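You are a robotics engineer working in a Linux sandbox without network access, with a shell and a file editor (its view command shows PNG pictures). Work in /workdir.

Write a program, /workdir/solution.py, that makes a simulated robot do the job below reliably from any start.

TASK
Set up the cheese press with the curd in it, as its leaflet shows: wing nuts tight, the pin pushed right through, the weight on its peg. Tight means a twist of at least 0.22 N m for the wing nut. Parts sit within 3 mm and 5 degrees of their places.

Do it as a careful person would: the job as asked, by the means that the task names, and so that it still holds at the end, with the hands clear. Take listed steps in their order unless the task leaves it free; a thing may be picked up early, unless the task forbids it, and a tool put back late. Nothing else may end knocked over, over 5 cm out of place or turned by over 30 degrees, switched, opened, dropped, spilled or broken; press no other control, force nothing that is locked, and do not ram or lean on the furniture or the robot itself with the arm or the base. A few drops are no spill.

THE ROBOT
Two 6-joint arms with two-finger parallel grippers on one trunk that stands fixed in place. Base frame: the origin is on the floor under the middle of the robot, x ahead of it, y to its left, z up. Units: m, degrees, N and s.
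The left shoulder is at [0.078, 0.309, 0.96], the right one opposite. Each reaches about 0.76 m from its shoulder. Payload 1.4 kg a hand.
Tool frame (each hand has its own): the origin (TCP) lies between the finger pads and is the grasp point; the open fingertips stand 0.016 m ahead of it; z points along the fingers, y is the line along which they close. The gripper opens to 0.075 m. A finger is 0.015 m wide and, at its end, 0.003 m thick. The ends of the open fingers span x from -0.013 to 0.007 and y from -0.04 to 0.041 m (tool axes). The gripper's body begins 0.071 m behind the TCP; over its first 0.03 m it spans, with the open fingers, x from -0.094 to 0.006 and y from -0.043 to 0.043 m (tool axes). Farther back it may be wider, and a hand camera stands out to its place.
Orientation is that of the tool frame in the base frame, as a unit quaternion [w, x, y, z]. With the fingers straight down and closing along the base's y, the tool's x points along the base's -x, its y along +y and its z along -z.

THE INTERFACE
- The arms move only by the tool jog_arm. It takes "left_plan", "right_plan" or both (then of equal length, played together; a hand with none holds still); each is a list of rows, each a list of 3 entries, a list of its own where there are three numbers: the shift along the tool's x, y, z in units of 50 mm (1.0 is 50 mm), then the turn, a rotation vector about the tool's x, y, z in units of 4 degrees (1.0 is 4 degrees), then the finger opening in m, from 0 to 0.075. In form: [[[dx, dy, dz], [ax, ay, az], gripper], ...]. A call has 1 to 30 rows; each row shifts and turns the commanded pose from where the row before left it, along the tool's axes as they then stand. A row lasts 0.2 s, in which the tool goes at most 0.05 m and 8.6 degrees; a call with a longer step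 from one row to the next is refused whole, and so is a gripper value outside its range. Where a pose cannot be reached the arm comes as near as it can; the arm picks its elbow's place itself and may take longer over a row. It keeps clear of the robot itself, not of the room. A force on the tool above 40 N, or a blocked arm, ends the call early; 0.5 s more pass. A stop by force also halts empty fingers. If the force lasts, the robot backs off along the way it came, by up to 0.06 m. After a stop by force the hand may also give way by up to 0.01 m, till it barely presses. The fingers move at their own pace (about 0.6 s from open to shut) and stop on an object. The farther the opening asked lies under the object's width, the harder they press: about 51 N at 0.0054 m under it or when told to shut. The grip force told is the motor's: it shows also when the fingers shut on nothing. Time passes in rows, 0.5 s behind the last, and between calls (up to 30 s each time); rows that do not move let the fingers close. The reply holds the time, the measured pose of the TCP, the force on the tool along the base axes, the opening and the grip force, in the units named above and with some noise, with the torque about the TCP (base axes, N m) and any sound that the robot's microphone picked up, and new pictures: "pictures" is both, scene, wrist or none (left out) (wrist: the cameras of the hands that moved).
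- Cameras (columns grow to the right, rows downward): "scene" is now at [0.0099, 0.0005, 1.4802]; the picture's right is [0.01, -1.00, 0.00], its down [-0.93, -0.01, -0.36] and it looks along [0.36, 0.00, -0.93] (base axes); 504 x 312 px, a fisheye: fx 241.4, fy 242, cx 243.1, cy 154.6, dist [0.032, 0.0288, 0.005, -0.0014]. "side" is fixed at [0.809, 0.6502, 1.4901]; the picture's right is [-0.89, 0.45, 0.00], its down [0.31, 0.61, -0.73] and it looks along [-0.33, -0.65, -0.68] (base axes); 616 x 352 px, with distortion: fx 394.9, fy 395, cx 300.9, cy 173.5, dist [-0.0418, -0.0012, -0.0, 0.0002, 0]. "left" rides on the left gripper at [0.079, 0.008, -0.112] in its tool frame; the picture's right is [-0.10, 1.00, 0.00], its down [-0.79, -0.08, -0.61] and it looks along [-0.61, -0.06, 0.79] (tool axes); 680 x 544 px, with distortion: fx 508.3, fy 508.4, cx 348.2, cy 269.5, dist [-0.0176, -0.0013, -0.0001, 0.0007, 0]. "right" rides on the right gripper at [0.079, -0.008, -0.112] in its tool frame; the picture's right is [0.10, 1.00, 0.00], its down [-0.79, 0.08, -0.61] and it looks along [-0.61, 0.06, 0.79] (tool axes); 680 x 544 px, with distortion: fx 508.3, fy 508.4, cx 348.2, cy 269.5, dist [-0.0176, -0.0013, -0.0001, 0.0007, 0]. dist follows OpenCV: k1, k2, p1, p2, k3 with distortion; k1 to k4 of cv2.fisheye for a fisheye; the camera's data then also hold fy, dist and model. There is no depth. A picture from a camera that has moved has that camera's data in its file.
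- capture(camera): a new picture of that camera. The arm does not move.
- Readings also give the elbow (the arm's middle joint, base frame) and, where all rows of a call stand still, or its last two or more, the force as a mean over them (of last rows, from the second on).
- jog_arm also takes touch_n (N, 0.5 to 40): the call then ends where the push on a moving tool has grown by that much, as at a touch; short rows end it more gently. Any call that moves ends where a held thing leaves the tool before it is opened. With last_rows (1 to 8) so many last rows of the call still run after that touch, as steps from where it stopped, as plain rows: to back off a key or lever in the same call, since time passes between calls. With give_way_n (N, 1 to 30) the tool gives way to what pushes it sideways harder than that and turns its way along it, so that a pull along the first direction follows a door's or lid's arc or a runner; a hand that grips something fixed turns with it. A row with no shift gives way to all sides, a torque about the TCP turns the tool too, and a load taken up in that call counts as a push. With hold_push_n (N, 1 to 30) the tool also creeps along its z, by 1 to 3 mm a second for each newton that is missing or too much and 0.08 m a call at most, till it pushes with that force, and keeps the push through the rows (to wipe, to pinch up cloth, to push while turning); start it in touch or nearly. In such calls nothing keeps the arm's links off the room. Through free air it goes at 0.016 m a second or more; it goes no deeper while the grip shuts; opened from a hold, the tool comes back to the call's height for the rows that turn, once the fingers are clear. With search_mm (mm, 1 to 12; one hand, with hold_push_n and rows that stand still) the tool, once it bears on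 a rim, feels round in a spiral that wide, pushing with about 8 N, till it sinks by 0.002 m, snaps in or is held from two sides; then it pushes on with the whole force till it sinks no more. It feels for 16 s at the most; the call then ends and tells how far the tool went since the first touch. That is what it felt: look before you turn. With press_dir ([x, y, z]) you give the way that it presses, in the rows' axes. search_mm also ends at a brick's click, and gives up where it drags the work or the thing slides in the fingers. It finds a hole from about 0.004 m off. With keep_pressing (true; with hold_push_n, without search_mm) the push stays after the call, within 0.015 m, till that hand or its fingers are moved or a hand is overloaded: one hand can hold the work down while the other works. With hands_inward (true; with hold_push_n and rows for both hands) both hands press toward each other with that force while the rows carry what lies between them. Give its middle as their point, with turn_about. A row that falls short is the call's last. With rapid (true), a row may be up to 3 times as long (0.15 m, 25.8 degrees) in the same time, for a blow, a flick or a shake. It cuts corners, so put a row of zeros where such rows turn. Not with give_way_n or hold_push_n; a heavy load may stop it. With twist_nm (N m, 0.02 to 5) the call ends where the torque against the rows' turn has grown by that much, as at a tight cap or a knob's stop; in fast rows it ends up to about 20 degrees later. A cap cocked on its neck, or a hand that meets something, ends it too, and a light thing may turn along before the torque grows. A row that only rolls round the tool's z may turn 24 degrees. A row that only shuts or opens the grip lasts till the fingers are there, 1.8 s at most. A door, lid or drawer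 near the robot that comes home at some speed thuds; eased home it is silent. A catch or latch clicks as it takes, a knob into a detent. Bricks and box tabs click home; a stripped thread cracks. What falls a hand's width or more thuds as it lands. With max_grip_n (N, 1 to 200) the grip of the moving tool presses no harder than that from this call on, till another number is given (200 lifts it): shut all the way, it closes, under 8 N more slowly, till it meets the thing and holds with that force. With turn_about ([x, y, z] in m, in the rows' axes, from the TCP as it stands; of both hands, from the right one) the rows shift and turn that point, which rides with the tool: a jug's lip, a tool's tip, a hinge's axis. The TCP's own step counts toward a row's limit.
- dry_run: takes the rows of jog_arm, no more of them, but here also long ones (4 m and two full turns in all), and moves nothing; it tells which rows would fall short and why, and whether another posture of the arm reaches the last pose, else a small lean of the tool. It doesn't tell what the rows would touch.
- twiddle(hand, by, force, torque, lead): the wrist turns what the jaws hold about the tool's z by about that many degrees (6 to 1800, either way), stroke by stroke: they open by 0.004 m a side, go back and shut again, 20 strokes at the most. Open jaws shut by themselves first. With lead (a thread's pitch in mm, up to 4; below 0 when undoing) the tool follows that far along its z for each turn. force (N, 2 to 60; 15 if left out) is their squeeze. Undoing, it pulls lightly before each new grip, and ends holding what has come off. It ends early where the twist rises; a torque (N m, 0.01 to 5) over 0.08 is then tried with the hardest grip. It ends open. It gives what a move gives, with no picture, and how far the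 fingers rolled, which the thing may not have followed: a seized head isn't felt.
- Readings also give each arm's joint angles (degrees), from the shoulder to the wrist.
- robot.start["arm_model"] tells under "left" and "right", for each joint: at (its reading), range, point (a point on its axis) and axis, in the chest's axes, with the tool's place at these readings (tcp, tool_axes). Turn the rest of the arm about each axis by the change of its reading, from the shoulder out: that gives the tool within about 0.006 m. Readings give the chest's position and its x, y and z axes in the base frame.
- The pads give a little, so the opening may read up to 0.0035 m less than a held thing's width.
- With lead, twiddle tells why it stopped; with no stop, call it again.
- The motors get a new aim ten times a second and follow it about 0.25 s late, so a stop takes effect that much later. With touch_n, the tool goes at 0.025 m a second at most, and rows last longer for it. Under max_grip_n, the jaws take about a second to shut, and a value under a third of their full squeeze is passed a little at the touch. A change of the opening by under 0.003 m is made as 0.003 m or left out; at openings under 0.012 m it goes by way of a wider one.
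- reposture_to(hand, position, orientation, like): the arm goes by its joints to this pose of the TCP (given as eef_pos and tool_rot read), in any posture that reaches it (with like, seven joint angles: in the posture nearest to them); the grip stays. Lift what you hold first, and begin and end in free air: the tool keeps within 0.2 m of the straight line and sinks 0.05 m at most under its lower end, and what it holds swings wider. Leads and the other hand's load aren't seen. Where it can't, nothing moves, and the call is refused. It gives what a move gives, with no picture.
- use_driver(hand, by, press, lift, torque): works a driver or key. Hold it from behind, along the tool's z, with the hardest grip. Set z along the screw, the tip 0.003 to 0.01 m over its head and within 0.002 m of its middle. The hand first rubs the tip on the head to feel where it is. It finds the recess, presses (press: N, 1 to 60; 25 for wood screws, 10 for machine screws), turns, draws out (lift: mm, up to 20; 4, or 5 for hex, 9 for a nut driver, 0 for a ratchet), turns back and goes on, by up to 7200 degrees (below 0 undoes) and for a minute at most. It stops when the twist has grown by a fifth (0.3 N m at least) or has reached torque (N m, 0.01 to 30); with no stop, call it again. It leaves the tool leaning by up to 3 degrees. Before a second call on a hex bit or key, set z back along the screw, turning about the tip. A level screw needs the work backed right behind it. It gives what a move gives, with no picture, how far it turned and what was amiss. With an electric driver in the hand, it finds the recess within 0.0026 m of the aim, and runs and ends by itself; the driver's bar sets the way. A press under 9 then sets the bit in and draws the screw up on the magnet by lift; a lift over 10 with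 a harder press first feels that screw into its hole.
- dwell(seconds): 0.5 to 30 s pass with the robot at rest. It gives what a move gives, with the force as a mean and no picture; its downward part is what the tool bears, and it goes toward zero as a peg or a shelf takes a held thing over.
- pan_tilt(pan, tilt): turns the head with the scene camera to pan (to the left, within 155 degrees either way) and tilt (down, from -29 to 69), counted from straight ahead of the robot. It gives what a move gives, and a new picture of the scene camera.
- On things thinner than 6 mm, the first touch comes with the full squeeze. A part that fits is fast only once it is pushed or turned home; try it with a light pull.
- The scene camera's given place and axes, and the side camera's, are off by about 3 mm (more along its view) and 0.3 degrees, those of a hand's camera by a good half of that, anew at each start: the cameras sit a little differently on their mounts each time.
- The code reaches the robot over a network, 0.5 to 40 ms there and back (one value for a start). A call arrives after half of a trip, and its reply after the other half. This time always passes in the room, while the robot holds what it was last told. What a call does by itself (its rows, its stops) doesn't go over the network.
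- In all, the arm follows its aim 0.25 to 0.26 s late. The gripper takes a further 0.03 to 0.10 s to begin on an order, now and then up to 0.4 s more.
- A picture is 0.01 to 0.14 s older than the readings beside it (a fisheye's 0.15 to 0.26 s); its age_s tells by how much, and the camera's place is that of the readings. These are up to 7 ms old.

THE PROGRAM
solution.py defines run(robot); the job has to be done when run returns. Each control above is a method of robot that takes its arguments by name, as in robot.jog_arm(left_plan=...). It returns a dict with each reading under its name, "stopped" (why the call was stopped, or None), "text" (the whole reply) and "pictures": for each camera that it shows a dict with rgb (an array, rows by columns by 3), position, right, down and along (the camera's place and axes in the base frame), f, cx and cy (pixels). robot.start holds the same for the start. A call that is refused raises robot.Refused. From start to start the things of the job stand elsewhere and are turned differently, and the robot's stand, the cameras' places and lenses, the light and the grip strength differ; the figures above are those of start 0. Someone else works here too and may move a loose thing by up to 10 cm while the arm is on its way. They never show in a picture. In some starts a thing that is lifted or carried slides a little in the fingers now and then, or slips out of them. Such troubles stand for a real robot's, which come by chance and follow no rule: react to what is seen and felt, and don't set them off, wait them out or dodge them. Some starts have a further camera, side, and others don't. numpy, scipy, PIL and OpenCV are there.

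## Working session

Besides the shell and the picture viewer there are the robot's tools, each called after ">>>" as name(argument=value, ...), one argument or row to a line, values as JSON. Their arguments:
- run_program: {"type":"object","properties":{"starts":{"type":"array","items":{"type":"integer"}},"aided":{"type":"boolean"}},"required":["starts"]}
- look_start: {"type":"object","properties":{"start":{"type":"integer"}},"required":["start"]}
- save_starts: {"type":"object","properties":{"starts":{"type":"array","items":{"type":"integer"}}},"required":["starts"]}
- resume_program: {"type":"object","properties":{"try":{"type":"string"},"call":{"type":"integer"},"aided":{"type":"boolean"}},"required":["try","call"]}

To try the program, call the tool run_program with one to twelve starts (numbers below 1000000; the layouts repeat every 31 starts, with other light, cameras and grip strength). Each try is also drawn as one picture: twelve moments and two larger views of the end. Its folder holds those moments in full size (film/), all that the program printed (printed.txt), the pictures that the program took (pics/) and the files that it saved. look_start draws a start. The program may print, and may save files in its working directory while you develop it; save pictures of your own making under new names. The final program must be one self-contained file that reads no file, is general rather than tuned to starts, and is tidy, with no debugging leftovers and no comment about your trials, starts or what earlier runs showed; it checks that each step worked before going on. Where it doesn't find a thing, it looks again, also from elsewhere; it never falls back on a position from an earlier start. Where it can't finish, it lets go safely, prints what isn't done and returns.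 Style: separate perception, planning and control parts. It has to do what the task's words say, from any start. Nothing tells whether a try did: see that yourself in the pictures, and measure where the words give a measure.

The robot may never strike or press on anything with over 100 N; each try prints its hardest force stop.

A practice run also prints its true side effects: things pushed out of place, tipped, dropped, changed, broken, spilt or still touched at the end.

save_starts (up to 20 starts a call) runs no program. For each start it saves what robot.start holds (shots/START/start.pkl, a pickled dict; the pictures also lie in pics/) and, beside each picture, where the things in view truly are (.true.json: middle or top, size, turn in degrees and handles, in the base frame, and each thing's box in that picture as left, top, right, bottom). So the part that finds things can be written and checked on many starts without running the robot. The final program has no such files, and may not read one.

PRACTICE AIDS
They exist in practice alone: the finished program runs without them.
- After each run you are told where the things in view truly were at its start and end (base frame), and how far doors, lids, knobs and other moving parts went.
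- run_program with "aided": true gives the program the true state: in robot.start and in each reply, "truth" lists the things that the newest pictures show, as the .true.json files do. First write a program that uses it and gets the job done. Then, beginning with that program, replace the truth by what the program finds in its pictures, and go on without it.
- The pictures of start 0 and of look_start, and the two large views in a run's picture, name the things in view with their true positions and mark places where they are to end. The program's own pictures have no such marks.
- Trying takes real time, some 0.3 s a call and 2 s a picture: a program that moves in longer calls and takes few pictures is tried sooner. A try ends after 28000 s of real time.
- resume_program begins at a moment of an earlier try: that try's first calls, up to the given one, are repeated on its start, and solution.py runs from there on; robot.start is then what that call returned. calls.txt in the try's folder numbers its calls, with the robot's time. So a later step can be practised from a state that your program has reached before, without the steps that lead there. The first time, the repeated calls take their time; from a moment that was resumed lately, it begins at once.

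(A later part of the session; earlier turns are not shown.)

View /workdir/tmp/a.png

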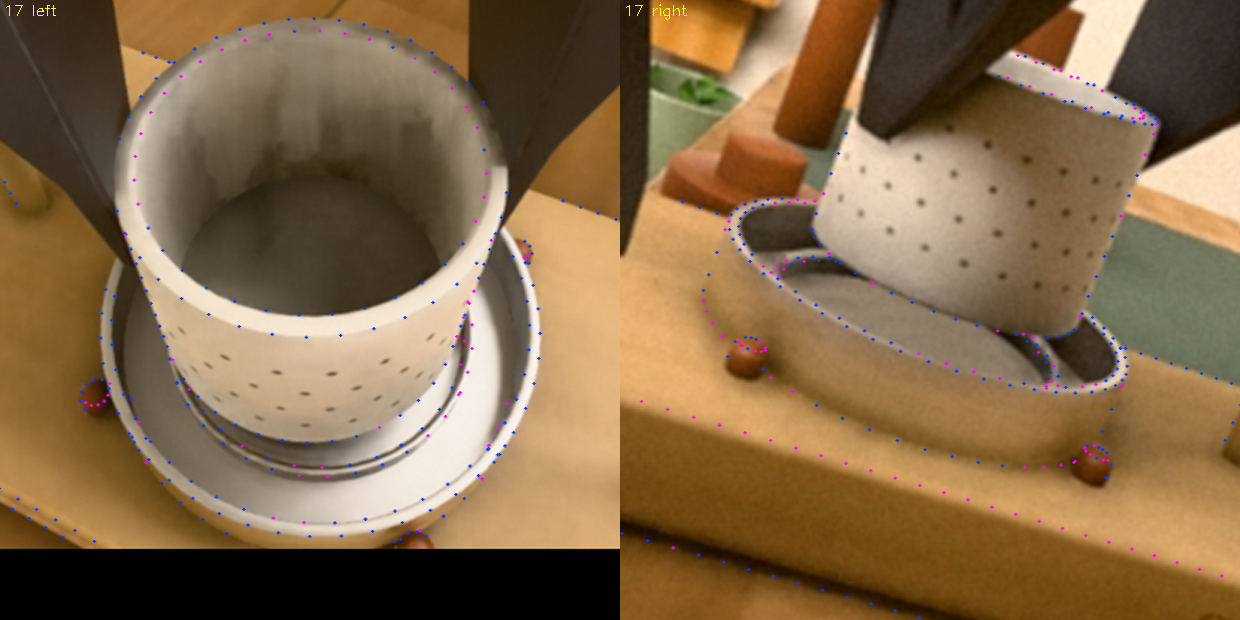

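```bash
cd /workdir && sed -n 48,249p src/22_view.py
```

```text
class Outline:
    """The edges of a posed shape that face an eye.

    corners lie on the sharp solid, points on its rounded edges; out is nought except on the rim.
    """

    def __init__(self, shape, pose, eye):
        eye = carry(inverse(pose), eye)
        corners, tangents, first, second = shape.edges.transpose(1, 0, 2)
        facing = [np.sum(normal * (eye - corners), axis=1) > 0 for normal in (first, second)]
        rim, keep, mean = (facing[0] ^ facing[1])[:, None], facing[0] | facing[1], first + second
        out = unit(np.cross(tangents, eye - corners))
        out *= np.sign(np.sum(out * mean, axis=1))[:, None]
        core = mean / (1 + np.sum(first * second, axis=1))[:, None]
        points = corners + shape.softs[:, None] * (np.where(rim, out, unit(mean)) - core)
        trust = np.where(rim[:, 0], 1, 1 / (1 + (shape.softs / MM) ** 2))

        centres, axes, radii = shape.stations[:, :3], shape.stations[:, 3:6], shape.stations[:, 6:]
        sideways = np.cross(axes, eye - centres)
        sine = np.minimum(np.abs(radii) / np.maximum(norm(sideways)[:, None], 1e-6), 1)
        sideways, seen = unit(sideways), sine[:, 0] < 1
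        spokes = np.sign(radii) * sideways * np.sqrt(1 - sine ** 2) + np.cross(sideways, axes) * sine
        flanks = (centres + spokes * np.abs(radii))[seen]

        self.corners, self.points = (carry(pose, np.vstack([p[keep], flanks])) for p in (corners, points))
        self.tangents = spin(pose, np.vstack([tangents[keep], axes[seen]]))
        self.out = spin(pose, np.vstack([(out * rim)[keep], spokes[seen]]))
        self.trust = np.r_[trust[keep], np.ones(len(flanks))]


def in_sight(points, eye, bodies, grow):
    clear, rays = np.ones(len(points), bool), eye - points - 0.045 * unit(eye - points)
    for shape, pose in bodies:
        back = inverse(pose)
        clear &= ~shape.crossed(carry(back, points), spin(back, rays), grow)
    return clear


# Brightness, redness and yellowness of each stuff against the table's wood: mean and spread.
TINTS = {"wood": ((0, 0, 0), (0.16, 0.011, 0.06)),
         "pale": ((0, -0.04, -0.03), (0.23, 0.015, 0.07)),
         "green": ((-0.17, -0.243, -0.25), (0.2, 0.022, 0.065)),
         "red": ((-0.25, 0.112, 0.01), (0.27, 0.038, 0.12)),
         "brass": ((-0.2, -0.12, 0.22), (0.31, 0.047, 0.17)),
         "grey": ((0.22, -0.109, -0.3), (0.24, 0.018, 0.07)),
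         "dark": ((-0.62, -0.096, -0.26), (0.13, 0.017, 0.055))}
STUFFS = [*TINTS, "glare"]
UNKNOWN = len(STUFFS)


def tints(rgb):
    return np.log(rgb.astype(np.float32) + 60) @ np.float32([[0.3, 1, 0], [0.6, -1.25, 1], [0.1, 0.25, -1]])


def wood_tint(views):
    """The table's tint in one camera: it is the reddest of the large surfaces."""
    points, found = grid(spaced(0.33, 0.62, 0.01), spaced(-0.5, 0.5, 0.01), [TABLE_TOP]), []
    for view in views:
        pixels = view.project(points)
        found.append(tints(sample(cv2.blur(view.rgb, (3, 3)), pixels)[view.lens.shows(pixels)
                                                                      & view.unhidden(points, [])]))
    found = np.vstack(found)
    low, high = np.percentile(found[:, 1], [72, 95])
    tint = np.median(found[(found[:, 1] >= low) & (found[:, 1] <= high)], axis=0)
    for _ in range(3):
        tint = np.median(found[np.all(np.abs(found - tint) < [0.5, 0.018, 0.15], axis=1)], axis=0)
    return tint


class View:
    """A picture, the camera that took it and the arms as they stood."""

    FAINT = 0.018

    def __init__(self, picture, camera, postures):
        self.lens, self.camera, self.postures = Lens(picture), camera, dict(postures)
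        self.rgb = np.asarray(picture["rgb"])
        tone = cv2.GaussianBlur(np.log(self.rgb.astype(np.float32) + 25), (0, 0), 0.6)
        tone = tone @ np.float32([[0.4, 1.0, 0.35], [0.45, -1.0, 0.35], [0.15, 0, -0.7]])
        dx, dy = (cv2.Scharr(tone, cv2.CV_32F, *order) / 32 for order in ((1, 0), (0, 1)))
        xx, xy, yy = np.sum(dx * dx, axis=2), np.sum(dx * dy, axis=2), np.sum(dy * dy, axis=2)
        self.slopes = np.dstack([xx + yy, xx - yy, 2 * xy]).astype(np.float16)

    def labels(self, wood):
        """Each pixel's stuff; unknown on the hands and on the picture's border."""
        tint = (tints(cv2.GaussianBlur(self.rgb, (0, 0), 0.8)) - wood).astype(np.float32)
        best, labels = np.full(tint.shape[:2], np.inf), np.zeros(tint.shape[:2], np.uint8)
        for label, (mean, spread) in enumerate(np.float32(list(TINTS.values()))):
            cost = (6 + np.square(tint - mean) @ spread ** -2) * np.prod(spread) ** 0.22
            labels[cost < best], best = label, np.minimum(cost, best)
        labels[(self.rgb[..., 0] > 250) & (labels != STUFFS.index("red"))] = STUFFS.index("glare")
        labels[(self.rgb[..., 1] > 236) | (self.rgb[..., 2] > 200)] = STUFFS.index("grey")
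        labels[self.covered([body for posture in self.postures.values() for body in posture.bodies()], 5)] = UNKNOWN
        labels[[0, -1]] = labels[:, [0, -1]] = UNKNOWN
        return labels

    def covered(self, bodies, grow):
        back = inverse(self.pose())
        return self.lens.covered([(shape, back @ pose) for shape, pose in bodies], grow) > 0

    def pose(self):
        return self.camera.pose(self.postures)

    def project(self, points):
        return self.lens.project(carry(inverse(self.pose()), points))

    def unhidden(self, points, things, held_by=None):
        """Which points neither a thing nor a hand covers."""
        eye = self.pose()[:3, 3]
        clear = in_sight(points, eye, [(t.shape, t.pose(self.postures)) for t in things], -0.4 * MM)
        for hand, posture in self.postures.items():
            clear &= in_sight(points, eye, posture.bodies(), (0.3 if hand == held_by else 2) * MM)
        return clear

    def edges_of(self, thing, things):
        """The thing's visible edge points with their pixels, normals in the picture and weights."""
        line = Outline(thing.shape, thing.pose(self.postures), self.pose()[:3, 3])
        pixels = self.project(line.points)
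        keep = self.lens.shows(pixels)
        keep[keep] = self.unhidden(line.corners[keep], {thing, *things}, thing.parent)
        along = self.project(line.points[keep] + line.tangents[keep] * thing.shape.step) - pixels[keep]
        weights = line.trust[keep] * np.minimum(1, norm(along) / 6)
        return line.points[keep], pixels[keep], unit(along[:, ::-1] * [1, -1]), weights

    def edges_near(self, pixels, normals, reach):
        """Offsets and clearness of the four best edges across each normal."""
        steps = np.arange(-reach - 1, reach + 2)
        lines = pixels[:, None] + steps[:, None] * normals[:, None]
        low, high = np.maximum(lines.min(axis=(0, 1)) - 3, 0).astype(int), (lines.max(axis=(0, 1)) + 4).astype(int)
        slopes = sample(self.slopes[low[1]:high[1], low[0]:high[0]].astype(np.float32), lines - low, cv2.INTER_CUBIC)
        doubled = np.c_[normals[:, 0] ** 2 - normals[:, 1] ** 2, 2 * normals[:, 0] * normals[:, 1]]
        across = np.sum(slopes[..., 1:] * doubled[:, None], axis=2)
        power = np.sqrt(np.maximum(slopes[..., 0] + across, 0) / 2)
        before, here, after = power[:, :-2], power[:, 1:-1], power[:, 2:]
        aligned = np.clip(2.5 * across / (np.abs(slopes[..., 0]) + 1e-9) - 1.2, 0, 1)[:, 1:-1]
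        clear = here ** 2 / (here ** 2 + self.FAINT ** 2) * aligned * ((here > before) & (here >= after))
        offsets = steps[1:-1] + np.clip((after - before) / (2 * (2 * here - before - after) + 1e-9), -0.5, 0.5)
        best = np.argsort(-clear, axis=1)[:, :4]
        return np.take_along_axis(offsets, best, 1), np.take_along_axis(clear, best, 1)


class Match:
    """The edges of one thing in one view, with the picture's edges near them."""

    def __init__(self, view, thing, things, reach):
        self.view, self.thing = view, thing
        self.points, pixels, normals, self.weights = view.edges_of(thing, things)
        if self.weights.sum() < 6:
            return
        self.offsets, self.clear = view.edges_near(pixels, normals, reach)
        moved = view.project(self.points + 0.1 * MM * np.eye(3)[:, None]) - pixels
        slope = np.sum(moved * normals, axis=2).T / (0.1 * MM)
        self.rows = np.hstack([slope, np.cross(self.points, slope)])

    def pull(self, moved, width):
        """Where each edge point is drawn to, and how surely."""
        near = self.clear * np.exp(-0.5 * ((self.offsets - moved[:, None]) / width) ** 2)
        total = near.sum(axis=1)
        return np.sum(near * self.offsets, axis=1) / (total + 1e-9), total / (total + 0.15)

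    def supported(self):
        return self.weights @ np.max(self.clear * np.exp(-0.5 * (self.offsets / 1.3) ** 2), axis=1)


def support(matches):
    """The share of the edges that the pictures bear out."""
    return sum(match.supported() for match in matches) / (sum(match.weights.sum() for match in matches) + 8)


def matches_of(views, seen, things, reach):
    matches = [Match(view, thing, things, reach) for view in views for thing in seen]
    return [match for match in matches if match.weights.sum() >= 6]


def adjust(views, seen, free, things=(), reaches=(8, 4, 3)):
    """Changes the free errors till the edges of the seen things lie on those in the views."""
    ends = np.cumsum([len(error.value) for error in free])
    slots = {error: slice(end - len(error.value), end) for error, end in zip(free, ends)}
    stiffness = np.concatenate([error.spread for error in free]) ** -2
    for reach in reaches:
        matches, rows = matches_of(views, seen, things, reach), []
        for match in matches:
            twist = np.zeros((6, ends[-1]))
            for sign, frame in ((1, match.thing), (-1, match.view.camera)):
                for error, lever in frame.levers(match.view.postures):
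                    if error in slots:
                        twist[:, slots[error]] += sign * lever
            rows.append(twist)
        value, step = np.concatenate([error.value for error in free]), np.zeros(ends[-1])
        for width in np.geomspace(reach / 2, max(0.8, reach / 5), 6):
            normal, drive = np.diag(stiffness), -stiffness * value
            for match, twist in zip(matches, rows):
                target, sure = match.pull(match.rows @ (twist @ step), width)
                weights = match.weights * sure * min(1, 80 / match.weights.sum()) / max(1, width / 2) ** 2
                weighted = match.rows.T * weights
                normal += twist.T @ (weighted @ match.rows) @ twist
                drive += twist.T @ (weighted @ target)
            step = np.linalg.solve(normal, drive)
        for error in free:
            error.value = error.value + step[slots[error]]
    return np.linalg.inv(normal)
```

```bash
cd /workdir && export OMP_NUM_THREADS=1; grep -n "^LEVEL\|^FREE" -r src; cat tmp/dims.py | head -50; python - <<'EOF'
import json
d=json.load(open('/workdir/shots/2/pics/000_scene.true.json'))
for t in (d if isinstance(d,list) else d.get('things',d)):
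    print(str(t)[:260])
EOF
S=620 N=2 python dev/hv.py 024 9:w
```

```text
src/24_search.py:85:FREE, LEVEL = spread_of(4, 8), spread_of([5, 5, 0.05], [0.02, 0.02, 5])
"""dims.py kind: coordinate search of a shape's sizes over many found things"""
from sv import *
import lib,importlib
def hexa(r,h): return Hull([(r*np.cos(a),r*np.sin(a),z) for a in np.arange(6)*60*DEG for z in (0,h)],'brass')
B={'lever':(dict(w=7,h=22,pd=7,ph=38,px=95,hx=-103,hz=11,hd=6.4),lambda w,h,pd,ph,px,hx,hz,hd:Shape([box(both(115),both(w),(0,h),'red'),Tube(pd,h,ph,at=(px,0,0))],[Tube(hd,-w,w,at=(hx,0,hz),axis=Y)],step=2)),
 'weight':(dict(d=44,h=28,b=9),lambda d,h,b:Shape([Tube(d,0,h,'dark',bore=b)],step=2)),
 'pin':(dict(r=9.3,h=18,d=6,l=37),lambda r,h,d,l:Shape([hexa(r,h),Tube(d,-l,0,'brass')],step=2)),
 'plunger':(dict(d=13.8,l=48,D=22,s=3),lambda d,l,D,s:Shape([Tube(d,0,l,'grey'),Tube(D,l,58,'grey',soft=s)],step=2)),
 'dish':(dict(D=100,b=95,f=3,R=73,r=69,h=8,H=18),lambda D,b,f,R,r,h,H:Shape([Tube(D,0,H,'grey',bore=b),Tube(b,0,f,'grey'),Tube(R,f,h,'grey',bore=r)],step=4)),
 'curd':(dict(D=54,h=40,s=3),lambda D,h,s:Shape([Tube(D,0,h,'grey',soft=s)])),
 'follower':(dict(D=58,h=12,d=28,H=26,s=.8),lambda D,h,d,H,s:Shape([Tube(D,0,h,'red',soft=s),Tube(d,h,H,'red',soft=s)],step=3)),
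 'mould':(dict(D=67,b=59.8,H=52,f=4),lambda D,b,H,f:Shape([Tube(D,0,H,'grey',bore=b),Tube(60,0,f,'grey')],step=4)),
 'pillar':(dict(D=26,H=92,b=9.2),lambda D,H,b:Shape([Tube(D,0,H,'red',bore=b)],step=2)),
 'holder':(dict(a=15,h=16,d=15),lambda a,h,d:Shape([box(both(a),both(a),(0,h),'pale')],[Tube(d,0,h)],step=2)),
}
def nut(D,h,b,z0,x1,z1,z2,x3,z3,z4,t):
    o=((7,z0),(x1,z1),(x1,z2),(x3,z3),(7,z4))
    return Shape([Tube(D,0,h,'brass',bore=b)]+[Hull([(s*x,y,z) for x,z in o for y in both(t)],'brass') for s in(1,-1)],step=1.5)
B['nut']=(dict(D=17,h=11,b=8.2,z0=3.5,x1=18.3,z1=12,z2=16.5,x3=14.5,z3=17.8,z4=10.5,t=1.7),nut)
def fit(kind,data,steps=(1,.5,.25)):
    P,make=B[kind]; P=dict(P)
    def total(sh):
        a=b=0
        for t,V,others in data:
            t.shape=sh
            for m in matches_of(V,[t],others,3): a+=m.weights@np.max(m.clear*np.exp(-0.5*(m.offsets/0.9)**2),axis=1); b+=m.weights.sum()
        return a/b
    for st in steps:
        sh=make(**P)
        for t,V,others in data: t.shape=sh; t.assume(t.pose(),FREE); adjust(V,[t],[t.error],others,(4,3))
        best=total(sh)
        for k in P:
            for sg in(1,-1):
                while True:
                    Q=dict(P); Q[k]=round(Q[k]+sg*st,2); v=total(make(**Q))
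                    if v<=best or Q[k]<=0 and k=='s': break
                    P,best=Q,v
    print(kind,len(data),'%.2f'%best,P,flush=True)
if __name__=='__main__':
    kinds=sys.argv[1:]; D={k:[] for k in kinds}
    for s in (6,8,9,12,14,20,1,2,16,21):
        start,sc,views=found(s)
        for k in kinds:
            for t in sc.all(k):
                ms=sorted(matches_of(views[1:],[t],sc.things,3),key=lambda m:-m.weights.sum())[:3]
                if support(ms)>0.45: D[k].append((t,[m.view for m in ms],[o for o in sc.things if o is not t and o.kind not in('board',)and norm(o.middle()-t.middle())<0.15]))
    for k in kinds: fit(k,D[k])
{'name': 'cheese press base', 'centre': [0.475, 0.031, 0.817], 'size': [0.3, 0.13, 0.155], 'yaw': 2.0, 'tilt': 0, 'foot_top_z': [0.74, 0.895], 'box': [170, 96, 223, 177]}
{'name': 'whey dish', 'centre': [0.524, 0.464, 0.758], 'size': [0.1, 0.1, 0.018], 'yaw': 95.0, 'tilt': 10, 'foot_top_z': [0.739, 0.776], 'box': [76, 137, 97, 163]}
{'name': 'cheese mould', 'centre': [0.442, 0.224, 0.776], 'size': [0.067, 0.067, 0.052], 'yaw': -3.0, 'tilt': 0, 'foot_top_z': [0.75, 0.802], 'box': [131, 139, 154, 163]}
{'name': 'cheese curd', 'centre': [0.389, 0.327, 0.77], 'size': [0.054, 0.054, 0.04], 'yaw': -45.0, 'tilt': 0, 'foot_top_z': [0.75, 0.79], 'box': [108, 163, 127, 182]}
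{'name': 'round follower', 'centre': [0.28, 0.191, 0.763], 'size': [0.058, 0.058, 0.026], 'yaw': -31.0, 'tilt': 0, 'foot_top_z': [0.75, 0.776], 'box': [149, 186, 168, 204]}
{'name': 'press pillar', 'centre': [0.369, 0.4, 0.796], 'size': [0.026, 0.026, 0.092], 'yaw': -106.0, 'tilt': 0, 'foot_top_z': [0.75, 0.842], 'box': [85, 172, 106, 188]}
{'name': 'press pillar', 'centre': [0.279, 0.333, 0.796], 'size': [0.026, 0.026, 0.092], 'yaw': -66.0, 'tilt': 0, 'foot_top_z': [0.75, 0.842], 'box': [103, 193, 124, 208]}
{'name': 'press bridge', 'centre': [0.536, -0.339, 0.78], 'size': [0.208, 0.038, 0.061], 'yaw': 92.0, 'tilt': 0, 'foot_top_z': [0.75, 0.811], 'box': [280, 84, 311, 104]}
{'name': 'press plunger', 'centre': [0.597, 0.189, 0.769], 'size': [0.022, 0.022, 0.058], 'yaw': 9.0, 'tilt': 0, 'foot_top_z': [0.74, 0.798], 'box': [144, 108, 153, 120]}
{'name': 'press lever', 'centre': [0.605, -0.324, 0.769], 'size': [0.23, 0.014, 0.038], 'yaw': 79.0, 'tilt': 0, 'foot_top_z': [0.75, 0.788], 'box': [275, 81, 305, 89]}
{'name': 'pivot pin', 'centre': [0.316, -0.29, 0.754], 'size': [0.018, 0.055, 0.016], 'yaw': -75.0, 'tilt': 14, 'foot_top_z': [0.74, 0.769], 'box': [290, 143, 301, 158]}
{'name': 'iron weight', 'centre': [0.326, -0.423, 0.764], 'size': [0.044, 0.044, 0.028], 'yaw': 152.0, 'tilt': 0, 'foot_top_z': [0.75, 0.778], 'box': [321, 131, 334, 145]}
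{'name': 'wing nut', 'centre': [0.457, -0.232, 0.759], 'size': [0.037, 0.017, 0.018], 'yaw': 20.0, 'tilt': 0, 'foot_top_z': [0.75, 0.768]}
{'name': 'wing nut', 'centre': [0.445, -0.376, 0.759], 'size': [0.037, 0.017, 0.018], 'yaw': -7.0, 'tilt': 0, 'foot_top_z': [0.75, 0.768]}
{'name': 'curd board', 'centre': [0.431, 0.321, 0.753], 'size': [0.26, 0.32, 0.026], 'yaw': -87.0, 'tilt': 0, 'foot_top_z': [0.74, 0.766], 'box': [91, 118, 161, 220]}
{'name': 'lever board', 'centre': [0.472, -0.322, 0.745], 'size': [0.26, 0.32, 0.01], 'yaw': -88.0, 'tilt': 0, 'foot_top_z': [0.74, 0.75], 'box': [250, 76, 335, 159]}
```

View /workdir/tmp/a.png

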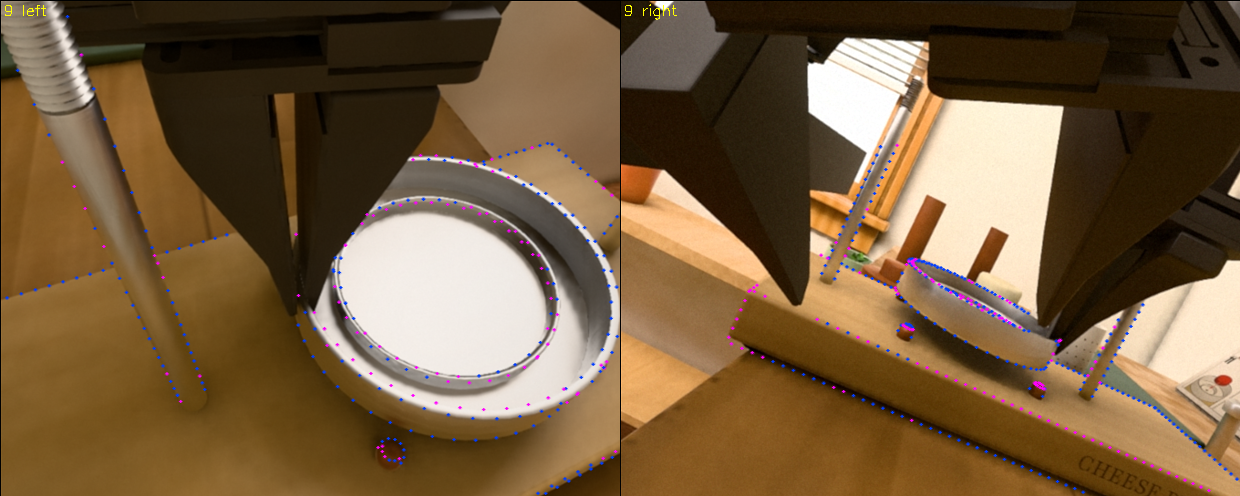

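```bash
cd /workdir && export OMP_NUM_THREADS=1; cat dev/viz.py; cat > tmp/z.py <<'EOF'
import sys; sys.path.insert(0,'/workdir/dev')
from hlib import *
import viz, hv
ims=[]
for r,n in (('024',9),('024',19),('025',8)):
    sc,views,free,seen,_=hv.get(r,n); b=sc.all('base')[0]
    for v in views:
        for x,y in STUDS:
            c=carry(b.pose(),np.array([x,y,DECK+3])*MM)
            if v.lens.shows(v.project(c[None]),20)[0] and v.unhidden(c[None]+Z*0.005,sc.things)[0]:
                ims.append(viz.overlay(v,[],sc.things,c,0.009,200,label=f'{n}',dots=False))
viz.sheet(ims[:12],6)
EOF
python tmp/z.py
```

```text
from lib import *
import pickle
np.set_printoptions(suppress=True,precision=2,linewidth=170)
def overlay(view,seen,things=(),centre=None,half=None,size=400,flip=True,label='',dots=True,hand=False):
    """crop around 3D centre (half in m) or whole picture"""
    img=view.rgb[...,::-1]
    if centre is None:
        s=size/img.shape[1]; uv=np.array([img.shape[1]/2,img.shape[0]/2]); H=int(img.shape[0]*s)
    else:
        uv=view.project(np.array([centre]))[0]; r=half*view.lens.focal[0]/norm(view.pose()[:3,3]-centre); s=size/(2*r); H=size
    f=-1 if flip and not view.lens.fisheye else 1
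    A=np.array([[f*s,0,size/2-f*s*uv[0]],[0,f*s,H/2-f*s*uv[1]]])
    im=cv2.warpAffine(np.ascontiguousarray(img),A,(size,H),flags=cv2.INTER_CUBIC)
    def dot(px,c):
        for p in px@A[:,:2].T+A[:,2]: cv2.circle(im,(int(p[0]*16),int(p[1]*16)),16,c,-1,cv2.LINE_AA,4)
    if dots:
      for t in seen:
        P,px,n,_=view.edges_of(t,things)
        if not len(P): continue
        o,c=view.edges_near(px,n,3); good=np.max(c*(np.abs(o)<1),axis=1)>0.2
        dot(px[good],(255,60,0)); dot(px[~good],(255,0,255))
    if hand:
        for p in view.postures.values():
            for sh,T in p.bodies():
                P=Outline(sh,T,view.pose()[:3,3]).points; dot(view.project(P).clip(-1e3,2e3),(0,255,255))
    cv2.putText(im,label,(3,15),0,0.5,(0,255,255),1)
    return im
def sheet(ims,n,path='/workdir/tmp/a.png'):
    h=max(i.shape[0] for i in ims); w=max(i.shape[1] for i in ims)
    ims=[cv2.copyMakeBorder(i,0,h-i.shape[0],0,w-i.shape[1],0) for i in ims]
    while len(ims)%n: ims.append(ims[0]*0)
    cv2.imwrite(path,np.vstack([np.hstack(ims[i:i+n]) for i in range(0,len(ims),n)]))
KIND={'cheese press base':'base','whey dish':'dish','cheese mould':'mould','cheese curd':'curd','round follower':'follower','press pillar':'pillar','press bridge':'bridge','press plunger':'plunger','press lever':'lever','pivot pin':'pin','iron weight':'weight','wing nut':'nut','lever board':'board','curd board':'board'}
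```

View /workdir/tmp/a.png

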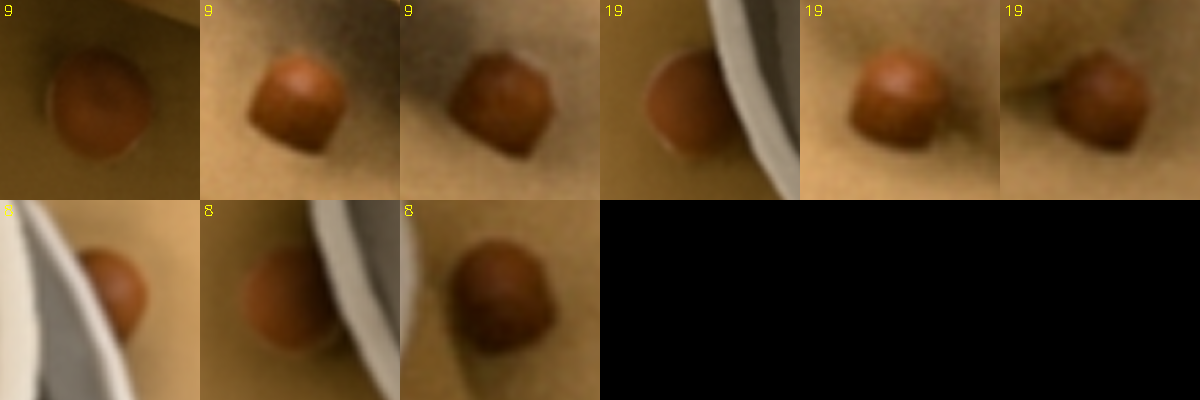

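```bash
cd /workdir && export OMP_NUM_THREADS=1 OPENBLAS_NUM_THREADS=1; python - <<'EOF'
import sys; sys.path.insert(0,'/workdir/dev')
from ed import *
sub('00','''def box(x, y, z,''','''class Ball:
    """A ball, in millimetres."""

    WAYS = unit(grid([-1, 0, 1], [-1, 0, 1], [-1, 0, 1])[:13])

    def __init__(self, diameter, at, stuff=None):
        self.radius, self.at, self.stuff, self.soft = diameter / 2 * MM, np.array(at) * MM, stuff, 0
        self.corners = self.at + self.radius * np.vstack(both(self.WAYS))

    def distance(self, points):
        return norm(points - self.at) - self.radius

    def crossed(self, start, ray, grow):
        share = np.clip(np.sum((self.at - start) * ray, axis=1) / np.sum(ray * ray, axis=1), 0, 1)
        return self.distance(start + ray * share[:, None]) < grow

    def edges(self, step):
        return []

    def stations(self, step):
        return [np.r_[self.at, way, radius] for way in self.WAYS for radius in both(self.radius)]

    def skin(self, step):
        return []


def box(x, y, z,''')
EOF
./build.sh dev/harness.py dev/x_run.py; cat > tmp/dimb.py <<'EOF'
import sys; sys.path.insert(0,'/workdir/dev')
from hlib import *
import hv
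def make(w=65,l=150,deck=28,soft=3,foot=0,sx=38.8,sy=38.8,sd=8,sz=4,rd=8,ax=-36,span=88):
    S=grid(both(sx),both(sy))+(ax,0)
    return Shape([box(both(l),both(w),(foot,deck),'pale',soft=soft)]+[Tube(rd,deck,155,at=(x,0,0),soft=1) for x in (ax-span,ax+span)]
      +[Ball(sd,(x,y,deck+sz)) for x,y in S]+[Tube(sd,deck,deck+sz,at=(x,y,0),soft=0) for x,y in S][:0],step=5)
data=[]
for r in ('024','025','026','027','028','029'):
    for p in sorted(glob.glob(hv.rundir(r)+'/v*.pkl'))[::3]:
        sc,views,free,seen,_=undump(p)
        if len(views)==2 and seen and len(data)<40: data.append((r+p[-8:-4],sc,views,free,seen))
print(len(data))
P=dict(w=65,l=150,deck=28,soft=3,foot=0,sx=38.8,sy=38.8,sd=8,sz=4,rd=8,ax=-36,span=88)
def total(sh):
    a=b=0
    for _,sc,V,free,seen in data:
        t=sc.all('base')[0]; t.shape=sh
        for m in matches_of(V,[t],sc.things,3): a+=m.weights@np.max(m.clear*np.exp(-0.5*(m.offsets/0.9)**2),axis=1); b+=m.weights.sum()
    return a/b
for st in (1,.5,.25):
    sh=make(**P)
    for _,sc,V,free,seen in data:
        t=sc.all('base')[0]; t.assume(t.pose(),spread_of([5,5,2],[.4,.4,5])); t.shape=sh
        adjust(V,[t],[t.error]+[v.postures[v.camera.parent].error for v in V],sc.things,(5,3))
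    best=total(sh)
    for k in P:
        for sg in(1,-1):
            while True:
                Q=dict(P); Q[k]=round(Q[k]+sg*st,2); v=total(make(**Q))
                if v<=best or Q[k]<0 and k=='soft': break
                P,best=Q,v
    print('%.3f'%best,P,flush=True)
EOF
timeout 560 python tmp/dimb.py
```

```text
23
0.687 {'w': 65, 'l': 150, 'deck': 28, 'soft': 3, 'foot': 0, 'sx': 38.8, 'sy': 38.8, 'sd': 8, 'sz': 3, 'rd': 8, 'ax': -36, 'span': 88}
0.699 {'w': 65, 'l': 150, 'deck': 28, 'soft': 3, 'foot': 0, 'sx': 38.8, 'sy': 38.8, 'sd': 8, 'sz': 3, 'rd': 8, 'ax': -36, 'span': 88}
0.704 {'w': 65, 'l': 150, 'deck': 28, 'soft': 3, 'foot': 0, 'sx': 38.8, 'sy': 38.8, 'sd': 8.25, 'sz': 2.75, 'rd': 8, 'ax': -36, 'span': 88}
```

```bash
cd /workdir && export OMP_NUM_THREADS=1 OPENBLAS_NUM_THREADS=1; python - <<'EOF'
import sys; sys.path.insert(0,'/workdir/dev')
from ed import *
sub('10','[Tube(7.6, DECK - 3, DECK + 7, at=(x, y, 0), soft=3) for x, y in STUDS]','[Ball(8.2, (x, y, DECK + 2.8)) for x, y in STUDS]')
sub('10','grid(both(38.8), both(38.8))','grid(both(38.9), both(38.9))')
EOF
./build.sh dev/harness.py dev/x_run.py; cat > tmp/z.py <<'EOF'
import sys; sys.path.insert(0,'/workdir/dev')
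from hlib import *
import hv
for r,ns in (('024',(9,10,17,18,19,21,22)),('025',(7,8,9,30,31,32))):
  for n in ns:
   out=[]
   for sp in (LEVEL,spread_of([5,5,1.5],[.3,.3,5])):
    sc,V,free,seen,_=hv.get(r,n)
    if len(V)<2: continue
    for t in sc.things:
        if t.parent not in HANDS: t.shape=SHAPES[t.kind]
    b=sc.all('base')[0]; d=sc.all('dish')[0]; b.assume(b.pose(),sp)
    if d.parent is b: d.assume(shift(np.array([-36,0,28])*MM),spread_of([2,2,.3],.3),b)
    sc.follow(V,seen,seen,(6,4,3,3))
    out+=[(inverse(b.pose())@d.pose(V[0].postures))[:3,3]/MM-[-36,0,28], 'base',b.pose()[:3,3]/MM,'%.2f %.2f'%(sc.fit(b,V),sc.fit(d,V))]
   print(r,n,*out)
EOF
python tmp/z.py
```

```text
024 9 [ 0.24 -0.38 12.94] base [374.5   75.49 740.04] 0.74 0.69 [ 0.23 -0.37 12.91] base [373.83  75.56 739.93] 0.74 0.69
024 10 [-0.46  1.01  0.4 ] base [374.42  75.54 740.04] 0.72 0.63 [-0.47  1.02  0.36] base [373.88  75.68 739.99] 0.72 0.63
024 17 [-0.23  1.26 -0.18] base [373.96  75.56 740.04] 0.75 0.72 [-0.18  1.27 -0.26] base [373.7   75.66 740.1 ] 0.75 0.71
024 18 [-0.31  1.12 -0.09] base [373.59  75.71 740.03] 0.73 0.72 [-0.31  1.14 -0.06] base [373.77  75.94 739.88] 0.73 0.72
024 19 [-0.37  1.26  0.02] base [373.91  75.82 740.03] 0.75 0.70 [-0.39  1.26  0.08] base [374.03  76.13 739.77] 0.75 0.70
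024 21 [-0.33  1.18 -0.15] base [374.45  75.18 740.03] 0.74 0.72 [-0.3   1.19 -0.17] base [373.98  75.49 739.87] 0.74 0.71
024 22 [-0.38  1.22 -0.06] base [373.69  75.76 740.03] 0.74 0.71 [-0.29  1.22 -0.18] base [374.08  75.25 739.98] 0.75 0.72
025 7 [-0.5   1.44  0.37] base [374.98  74.79 740.05] 0.69 0.78 [-0.54  1.35  0.22] base [374.09  75.65 740.7 ] 0.69 0.78
025 8 [-0.47  1.35  0.29] base [374.76  74.43 740.04] 0.69 0.78 [-0.47  1.29  0.2 ] base [373.94  75.22 740.29] 0.69 0.78
025 9 [-0.38  1.37  0.07] base [374.04  74.69 740.04] 0.67 0.76 [-0.37  1.34 -0.03] base [373.12  75.16 740.2 ] 0.68 0.76
025 30 [-0.56  1.41  0.27] base [373.62  74.92 740.03] 0.69 0.68 [-0.56  1.41  0.31] base [372.93  75.22 739.36] 0.69 0.67
025 31 [-0.5   1.29  0.15] base [374.13  75.58 740.03] 0.69 0.69 [-0.49  1.3   0.17] base [373.47  75.72 739.45] 0.69 0.69
025 32 [-0.47  1.27  0.12] base [374.32  75.59 740.03] 0.70 0.69 [-0.44  1.27  0.13] base [373.66  75.91 739.69] 0.70 0.69
```

```bash
cd /workdir && export OMP_NUM_THREADS=1 OPENBLAS_NUM_THREADS=1; python - <<'EOF'
import sys; sys.path.insert(0,'/workdir/dev')
from ed import *
sub('10','LEVER_PEG = 97\n','LEVER_PEG = 97\nBRIDGE_TOP = DECK + 92 + 16\nTHREAD = 7\nPITCH = 1.25\n')
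cut('52','class Seat:','def tool_costs','''class Seat:
    """Where a part belongs on another, in millimetres.

    The part comes from the way and is this deep in its fit when it sits; one stroke takes it in by its
    entry. A snug fit has none, and is felt for. The foci are what has to meet the fit. A drop is a
    height from which the part may be let go.
    """

    def __init__(self, kind, host, place, depth, entry=0, foci=((0, 0, 0),), way=Z, drops=(0,)):
        self.kind, self.host, self.way, self.depth = kind, host, way, depth * MM
        self.snug, self.entry = not entry, (entry or 0.7) * MM
        self.pose = pose_of(rotation(align(Z, way)), np.array(place) * MM)
        self.foci, self.drops = np.array(foci) * MM, np.array(drops) * MM
        self.turns = symmetries("dish" if kind in ROUND + ("nut", "pin") else kind)
        self.thing = None


def seats():
    """The leaflet's steps in their order."""
    bridge, nut, lever = BRIDGE_TOP - 16, BRIDGE_TOP + THREAD, np.subtract(PIVOT, LEVER_HOLE)
    return [Seat("dish", "base", (PRESS_AXIS, 0, DECK), 7, 7.5),
            Seat("mould", "dish", (0, 0, 4), 4, 4.5),
            Seat("curd", "mould", (0, 0, 3), 49, 27, drops=(22, 26, 30)),
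            Seat("follower", "mould", (0, 0, 43), 9, 9.5),
            *[Seat("pillar", "base", (x, 0, DECK), ROD_TOP - DECK) for x in RODS],
            Seat("bridge", "base", (PRESS_AXIS, 0, bridge), ROD_TOP - bridge, foci=grid(both(ROD_SPAN), [0], [0])),
            *[Seat("nut", "base", (x, 0, nut), ROD_TOP - nut) for x in RODS],
            Seat("plunger", "bridge", (0, 0, -19), 35),
            Seat("lever", "bridge", (lever[0], 0, lever[1]), 22, foci=[(LEVER_HOLE[0], 0, 0)]),
            Seat("pin", "bridge", (PIVOT[0], -15.5, PIVOT[1]), 37, foci=[(0, 0, -37)], way=-Y),
            Seat("weight", "lever", (LEVER_PEG, 0, 22), 16)]


''')
sub('70','''    def grip(self, arm''','''    def scrub(self, arm, stroke, tool):
        """After a stroke on to a rim: rubs the part round on it, so that it slips into the fit."""
        self.send(arm, arm.scrub_rows(arm.reaching(tool), arm.heading, carry(tool, stroke.focus), stroke.way, 2.5,
                                      np.linspace(0.9, 1.3, 12)))

    def wind(self, arm, start, axis, angles, **limit):
        """Turns the hand clockwise from a pose about an axis, following a thread; False if it is stopped."""
        centre, way = axis[:3, 3], -axis[:3, 2]
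        turns = way * np.reshape(angles, (-1, 1))
        path = arm.reaching(shift(turns * PITCH * MM / (2 * np.pi)) @ turn(turns, centre) @ start)
        return self.send(arm, arm.glide_rows(path, [arm.exerting(q, way, centre) for q in path]), True, **limit)

    def twist(self, arm):
        """The torque about the vertical that resists a clockwise turn."""
        return self.reading[arm.hand + "_wrist_torque"][2]

    def grip(self, arm''')
cut('80','    def let_go','    def put_down','''    def let_go(self, arm):
        """Eases the grip, opens the fingers a little and draws them back."""
        width, arm.burden = arm.gap, 0
        self.rig.relax(arm)
        for spare in (0.003, 0.006, 0.009, 0.016) if width > 0.04 else (0.016,):
            self.rig.grip(arm, min(WIDE_OPEN, width + spare))
        self.rig.advance(arm, -0.035 * arm.tool()[:3, 2], 0.007)

''')
cut('80','    def enter','    def drag','''    def enter(self, arm, docking):
        """Lines the part up in front of its fit and makes the stroke that brings it in."""
        seat = docking.seat
        inside = max(seat.depth - seat.entry, docking.drop - 0.5 * MM)
        stroke = Stroke(arm.chain, docking.tool(inside), -docking.way(), carry(docking.thing.local(), seat.foci),
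                        seat.entry + 0.011)
        self.rig.stroke(arm, stroke, docking.tool(inside), seat.entry + 0.011)
        self.measure(docking)
        for allowed in np.linspace(1, 1.8, 4) * MM:
            self.rig.stroke(arm, stroke, docking.tool(inside), seat.entry + 0.007)
            if self.measure(docking)[1] < allowed:
                break
        self.rig.stroke(arm, stroke, docking.tool(inside))
        if seat.snug:
            self.rig.scrub(arm, stroke, docking.tool(inside))

    def sink(self, arm, docking):
        """Works the part along its fit for as long as it goes; tells its lift and how far it is aside."""
        last, (lift, aside, _) = docking.seat.depth + 0.5 * MM, self.measure(docking)
        while docking.drop + 0.0015 < lift < last - MM and aside < 0.003:
            self.rig.sway(arm, docking.tool(lift), docking.tool(max(docking.drop - 0.003, lift - self.bite(docking, lift))),
                          0.004)
            last, (lift, aside, _) = lift, self.measure(docking)
        return lift, aside

    @staticmethod
    def bite(docking, lift):
        """How far a part is pushed at once: only a little till it is surely in its fit."""
        return 0.06 if lift < docking.seat.depth - 0.004 else 0.007

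    def insert(self, arm, docking):
        """Brings the part in, as far as it is to go before it is let go."""
        depth, end = docking.seat.depth, docking.drop
        for allowed in np.linspace(1.8, 3, 10) * MM:
            self.enter(arm, docking)
            lift, aside = self.sink(arm, docking)
            if lift < end + np.clip((depth - end) / 5, 0.002, 0.006) and aside < allowed:
                return
            self.rig.advance(arm, docking.way() * (depth + 0.012 - lift))
        raise Trouble(f"the {docking.thing.kind} does not go into its place")

    def leave(self, arm, docking):
        """Lets go of a part in its seat."""
        docking.settle(self.rig.postures())
        self.let_go(arm)

    def screw(self, nut, take, angle):
        """One stroke on a nut; True once it is down on the bridge and tight."""
        arm, rig = self.arms[take.hand], self.rig
        if not self.reach_for(arm, nut, take):
            raise Trouble("the nut is not on its rod")
        rig.grip(arm, 0, 15)
        start, gap = arm.tool(), nut.local()[2, 3] - BRIDGE_TOP * MM
        axis = pose_of(nut.parent.pose()[:3, :3], nut.pose()[:3, 3])
        step = (7.4 if gap > MM else 3.5) * DEG
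        tight = False
        if not rig.wind(arm, start, axis, np.linspace(0, angle, int(angle / step) + 2)[1:], twist_nm=0.2):
            tight = gap < 2 * MM and self.firm(arm, axis)
        turned = -rotation_vector(arm.tool() @ inverse(start))[2]
        turned = (turned + np.pi / 2) % (2 * np.pi) - np.pi / 2
        nut.assume(nut.local() @ shift(-Z * turned * PITCH * MM / (2 * np.pi)) @ turn(-Z * turned), ON_THREAD, nut.parent)
        self.scene.follow([rig.look(arm.hand)], [nut.parent, nut])
        self.let_go(arm)
        return tight

    def firm(self, arm, axis):
        """Goes on turning in small steps; True once the twist is well beyond what is asked for."""
        self.rig.grip(arm, 0, 45)
        start = arm.tool()
        for angle in np.arange(2, 20, 1.5) * DEG:
            if not self.rig.wind(arm, start, axis, angle):
                break
            if self.rig.twist(arm) > FIRM_TWIST:
                return True
        return False

''')
sub('52','BACK = 0.045\n','BACK = 0.045\nFIRM_TWIST = 0.5\nON_THREAD = spread_of([0.3, 0.3, 1], [0.5, 0.5, 12])\n')
cut('90','    def install',None,'''    def tighten(self, seat):
        nut = seat.thing
        turning = Turning(self.scene, self.rig.postures(), nut.parent.pose(), seat, nut)
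        for _ in range(24):
            if self.hands.screw(nut, *turning.take(nut)):
                return
        raise Trouble("the nut does not get tight")

    def install(self, seat):
        arm = self.fetch(seat)
        docking = self.hands.present(arm, seat)
        self.hands.insert(arm, docking)
        self.hands.leave(arm, docking)
        seat.thing = docking.thing
        self.hands.park(self.hands.arms[other_than(arm.hand)])
        if seat.kind == "nut":
            self.tighten(seat)
''')
sub('52','self.thing.assume(shift(offset) @ self.home, spread_of(0.7, 0.7), self.host)','''spread = ON_THREAD if self.thing.kind == "nut" else spread_of([1.2, 1.2, 0.7], 0.7)
        self.thing.assume(shift(offset * 0.5) @ self.home, spread, self.host)''')
sub('dev/harness.py',"trace(Hands, 'watch'","""trace(Hands, 'screw', lambda s, r, nut, take, a: f'screw {r} angle {a/DEG:.0f} gap {nut.local()[2,3]/MM - BRIDGE_TOP:.2f}')
trace(Rig, 'twist', lambda s, r, arm: f'    twist {r} lag {(arm.aim - arm.posture.read)[5]/DEG:.1f}')
trace(Rig, 'scrub', lambda s, r, *a: '    scrub')
trace(Rig, 'sway', lambda s, r, arm, *a, **k: f'    sway force {np.array(s.reading[arm.hand + "_wrist_force"])}')
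trace(Hands, 'watch'""")
EOF
cat > dev/x_lever.py <<'EOF'
def run(robot):
    job, label, extra = begin(robot); H = job.hands; rig = job.rig
    try:
        if label == 'near':
            job.seats[7].thing = extra['d'].thing; arm = H.arms[extra['hand']]
            rig.advance(arm, -0.035 * arm.tool()[:3, 2], 0.007)
            job.tighten(job.seats[7]); checkpoint('7nut')
        for i, seat in enumerate(job.seats[:10]):
            if not seat.thing:
                job.install(seat); checkpoint(f'{i}{seat.kind}')
        seat = job.seats[10]
        arm = job.fetch(seat); d = H.present(arm, seat); checkpoint('hover', d=d, hand=arm.hand)
        H.insert(arm, d); checkpoint('in', d=d, hand=arm.hand)
        H.leave(arm, d); d.thing.assume(d.thing.local(), spread_of([3, 1, 3], [1, 4, 1]), d.host); H.measure(d); H.measure(d)
        say(d.thing.local()[:3, 3] / MM, rotation_vector(d.thing.local()) / DEG); checkpoint('left', d=d, hand=arm.hand)
    except Trouble as e:
        say('TROUBLE', e, job.rig.reading.get('text', '')[:150])
EOF
./build.sh dev/harness.py dev/x_lever.py; python - <<'EOF'
import sys; sys.path.insert(0,'/workdir/dev')
from ed import *
sub('dev/fake.py',"s.r['t']+=0.5\n","s.r['t']+=0.5; s.r['stopped']='twist' if 'twist_nm' in k and np.random.rand()<0.3 else None\n        for h in L.HANDS: s.r[h+'_wrist_torque']=[0,0,0.6]\n")
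EOF
python dev/dry.py -v $(ls /workdir/runs/032_start2/ck_* | tail -1) | grep -vE "stroke|reach|grip" | tail -40 | cut -c1-170
```

```text
1448     scrub
1448    lift 7.6/12 aside 3.2 tilt 1.0 inhand [0. 0. 0.][0. 0. 0.]
1452    lift 23.0/12 aside 0.1 tilt 2.1 inhand [0. 0. 0.][0. 0. 0.]
1454    lift 19.0/12 aside 0.1 tilt 1.4 inhand [0. 0. 0.][0. 0. 0.]
1459     scrub
1459    lift 7.6/12 aside 3.2 tilt 1.0 inhand [0. 0. 0.][0. 0. 0.]
1463    lift 23.0/12 aside 0.1 tilt 2.1 inhand [0. 0. 0.][0. 0. 0.]
1465    lift 19.0/12 aside 0.1 tilt 1.4 inhand [0. 0. 0.][0. 0. 0.]
1470     scrub
1470    lift 7.6/12 aside 3.2 tilt 1.0 inhand [0. 0. 0.][0. 0. 0.]
1474    lift 23.0/12 aside 0.1 tilt 2.1 inhand [0. 0. 0.][0. 0. 0.]
1476    lift 19.0/12 aside 0.1 tilt 1.4 inhand [0. 0. 0.][0. 0. 0.]
1481     scrub
1481    lift 7.6/12 aside 3.2 tilt 1.0 inhand [0. 0. 0.][0. 0. 0.]
1485    lift 23.0/12 aside 0.1 tilt 2.1 inhand [0. 0. 0.][0. 0. 0.]
1487    lift 19.0/12 aside 0.1 tilt 1.4 inhand [0. 0. 0.][0. 0. 0.]
1492     scrub
1492    lift 7.6/12 aside 3.2 tilt 1.0 inhand [0. 0. 0.][0. 0. 0.]
1496    lift 23.0/12 aside 0.1 tilt 2.1 inhand [0. 0. 0.][0. 0. 0.]
1498    lift 19.0/12 aside 0.1 tilt 1.4 inhand [0. 0. 0.][0. 0. 0.]
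1503     scrub
1503    lift 7.6/12 aside 3.2 tilt 1.0 inhand [0. 0. 0.][0. 0. 0.]
1506    lift 23.0/12 aside 0.1 tilt 2.1 inhand [0. 0. 0.][0. 0. 0.]
1509    lift 19.0/12 aside 0.1 tilt 1.4 inhand [0. 0. 0.][0. 0. 0.]
1514     scrub
1514    lift 7.6/12 aside 3.2 tilt 1.0 inhand [0. 0. 0.][0. 0. 0.]
1517    lift 23.0/12 aside 0.1 tilt 2.1 inhand [0. 0. 0.][0. 0. 0.]
1519    lift 19.0/12 aside 0.1 tilt 1.4 inhand [0. 0. 0.][0. 0. 0.]
1524     scrub
1524    lift 7.6/12 aside 3.2 tilt 1.0 inhand [0. 0. 0.][0. 0. 0.]
1528    lift 23.0/12 aside 0.1 tilt 2.1 inhand [0. 0. 0.][0. 0. 0.]
1530    lift 19.0/12 aside 0.1 tilt 1.4 inhand [0. 0. 0.][0. 0. 0.]
1535     scrub
1535    lift 7.6/12 aside 3.2 tilt 1.0 inhand [0. 0. 0.][0. 0. 0.]
1537 TROUBLE the nut does not go into its place t: 1312.7
left_eef_pos: [0.312, 0.4049, 0.988]
left_tool_rot: [0.057, -0.176, 0.983, 0.018]
left_wrist_force: [2.6, 1.5, -0.8]
left_mean force: [2.8, 
--- 2: t 1537 cpu 4 done 8
```

```bash
cd /workdir && export OMP_NUM_THREADS=1 OPENBLAS_NUM_THREADS=1; python - <<'EOF'
import sys; sys.path.insert(0,'/workdir/dev')
from ed import *
sub('dev/dry.py',"    G['checkpoint'] =","    G['Rig'].scrub = lambda *a: None\n    G['checkpoint'] =")
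EOF
python dev/dry.py -v $(ls /workdir/runs/032_start2/ck_* | tail -1) | grep -vE "stroke|reach|grip" | tail -32 | cut -c1-150
```

```text
1381 inspect nut True at [384.  -33.5 748.9] yaw -23.9 tilt 0.0
1381 plan nut left pinch 0 cost 3.3 tilt 0
1400    lift 34.8/12 aside 1.8 tilt 0.2 inhand [0. 0. 0.][0. 0. 0.]
1405    lift 25.8/12 aside 0.6 tilt 0.2 inhand [0. 0. 0.][0. 0. 0.]
1407    lift 21.8/12 aside 0.5 tilt 2.3 inhand [0. 0. 0.][0. 0. 0.]
1409    lift 18.9/12 aside 0.1 tilt 1.4 inhand [0. 0. 0.][0. 0. 0.]
1411    lift 11.3/12 aside 0.1 tilt 0.0 inhand [0. 0. 0.][0. 0. 0.]
1414     sway force [ 2.6  1.5 -0.8]
1414    lift 4.6/12 aside 0.4 tilt 0.2 inhand [0. 0. 0.][0. 0. 0.]
1416     sway force [ 2.6  1.5 -0.8]
1416    lift -2.6/12 aside 0.4 tilt 0.2 inhand [0. 0. 0.][0. 0. 0.]
1440 screw False angle 180 gap 6.37
1460 screw False angle 180 gap 5.75
1480 screw False angle 180 gap 5.12
1500 screw False angle 180 gap 4.50
1520 screw False angle 180 gap 3.87
1540 screw False angle 180 gap 3.25
1562 screw False angle 180 gap 2.63
1582 screw False angle 180 gap 2.00
1602 screw False angle 180 gap 1.38
1622 screw False angle 180 gap 0.75
1642     twist 0.6 lag -0.1
1645 screw True angle 180 gap 0.38
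1645 == CK 8nut
1653 inspect plunger True at [599.6 193.1 768.3] yaw -0.1 tilt 1.0
1653 plan plunger left pinch 0 cost 1.3 tilt 16
1686 TROUBLE the fingers do not get round the plunger t: 1312.7
left_eef_pos: [0.312, 0.4049, 0.988]
left_tool_rot: [0.057, -0.176, 0.983, 0.018]
left_wrist_force: [2.6, 1.5, -0.8]
left_mean force: [2.8, 
--- 2: t 1686 cpu 6 done 9
```

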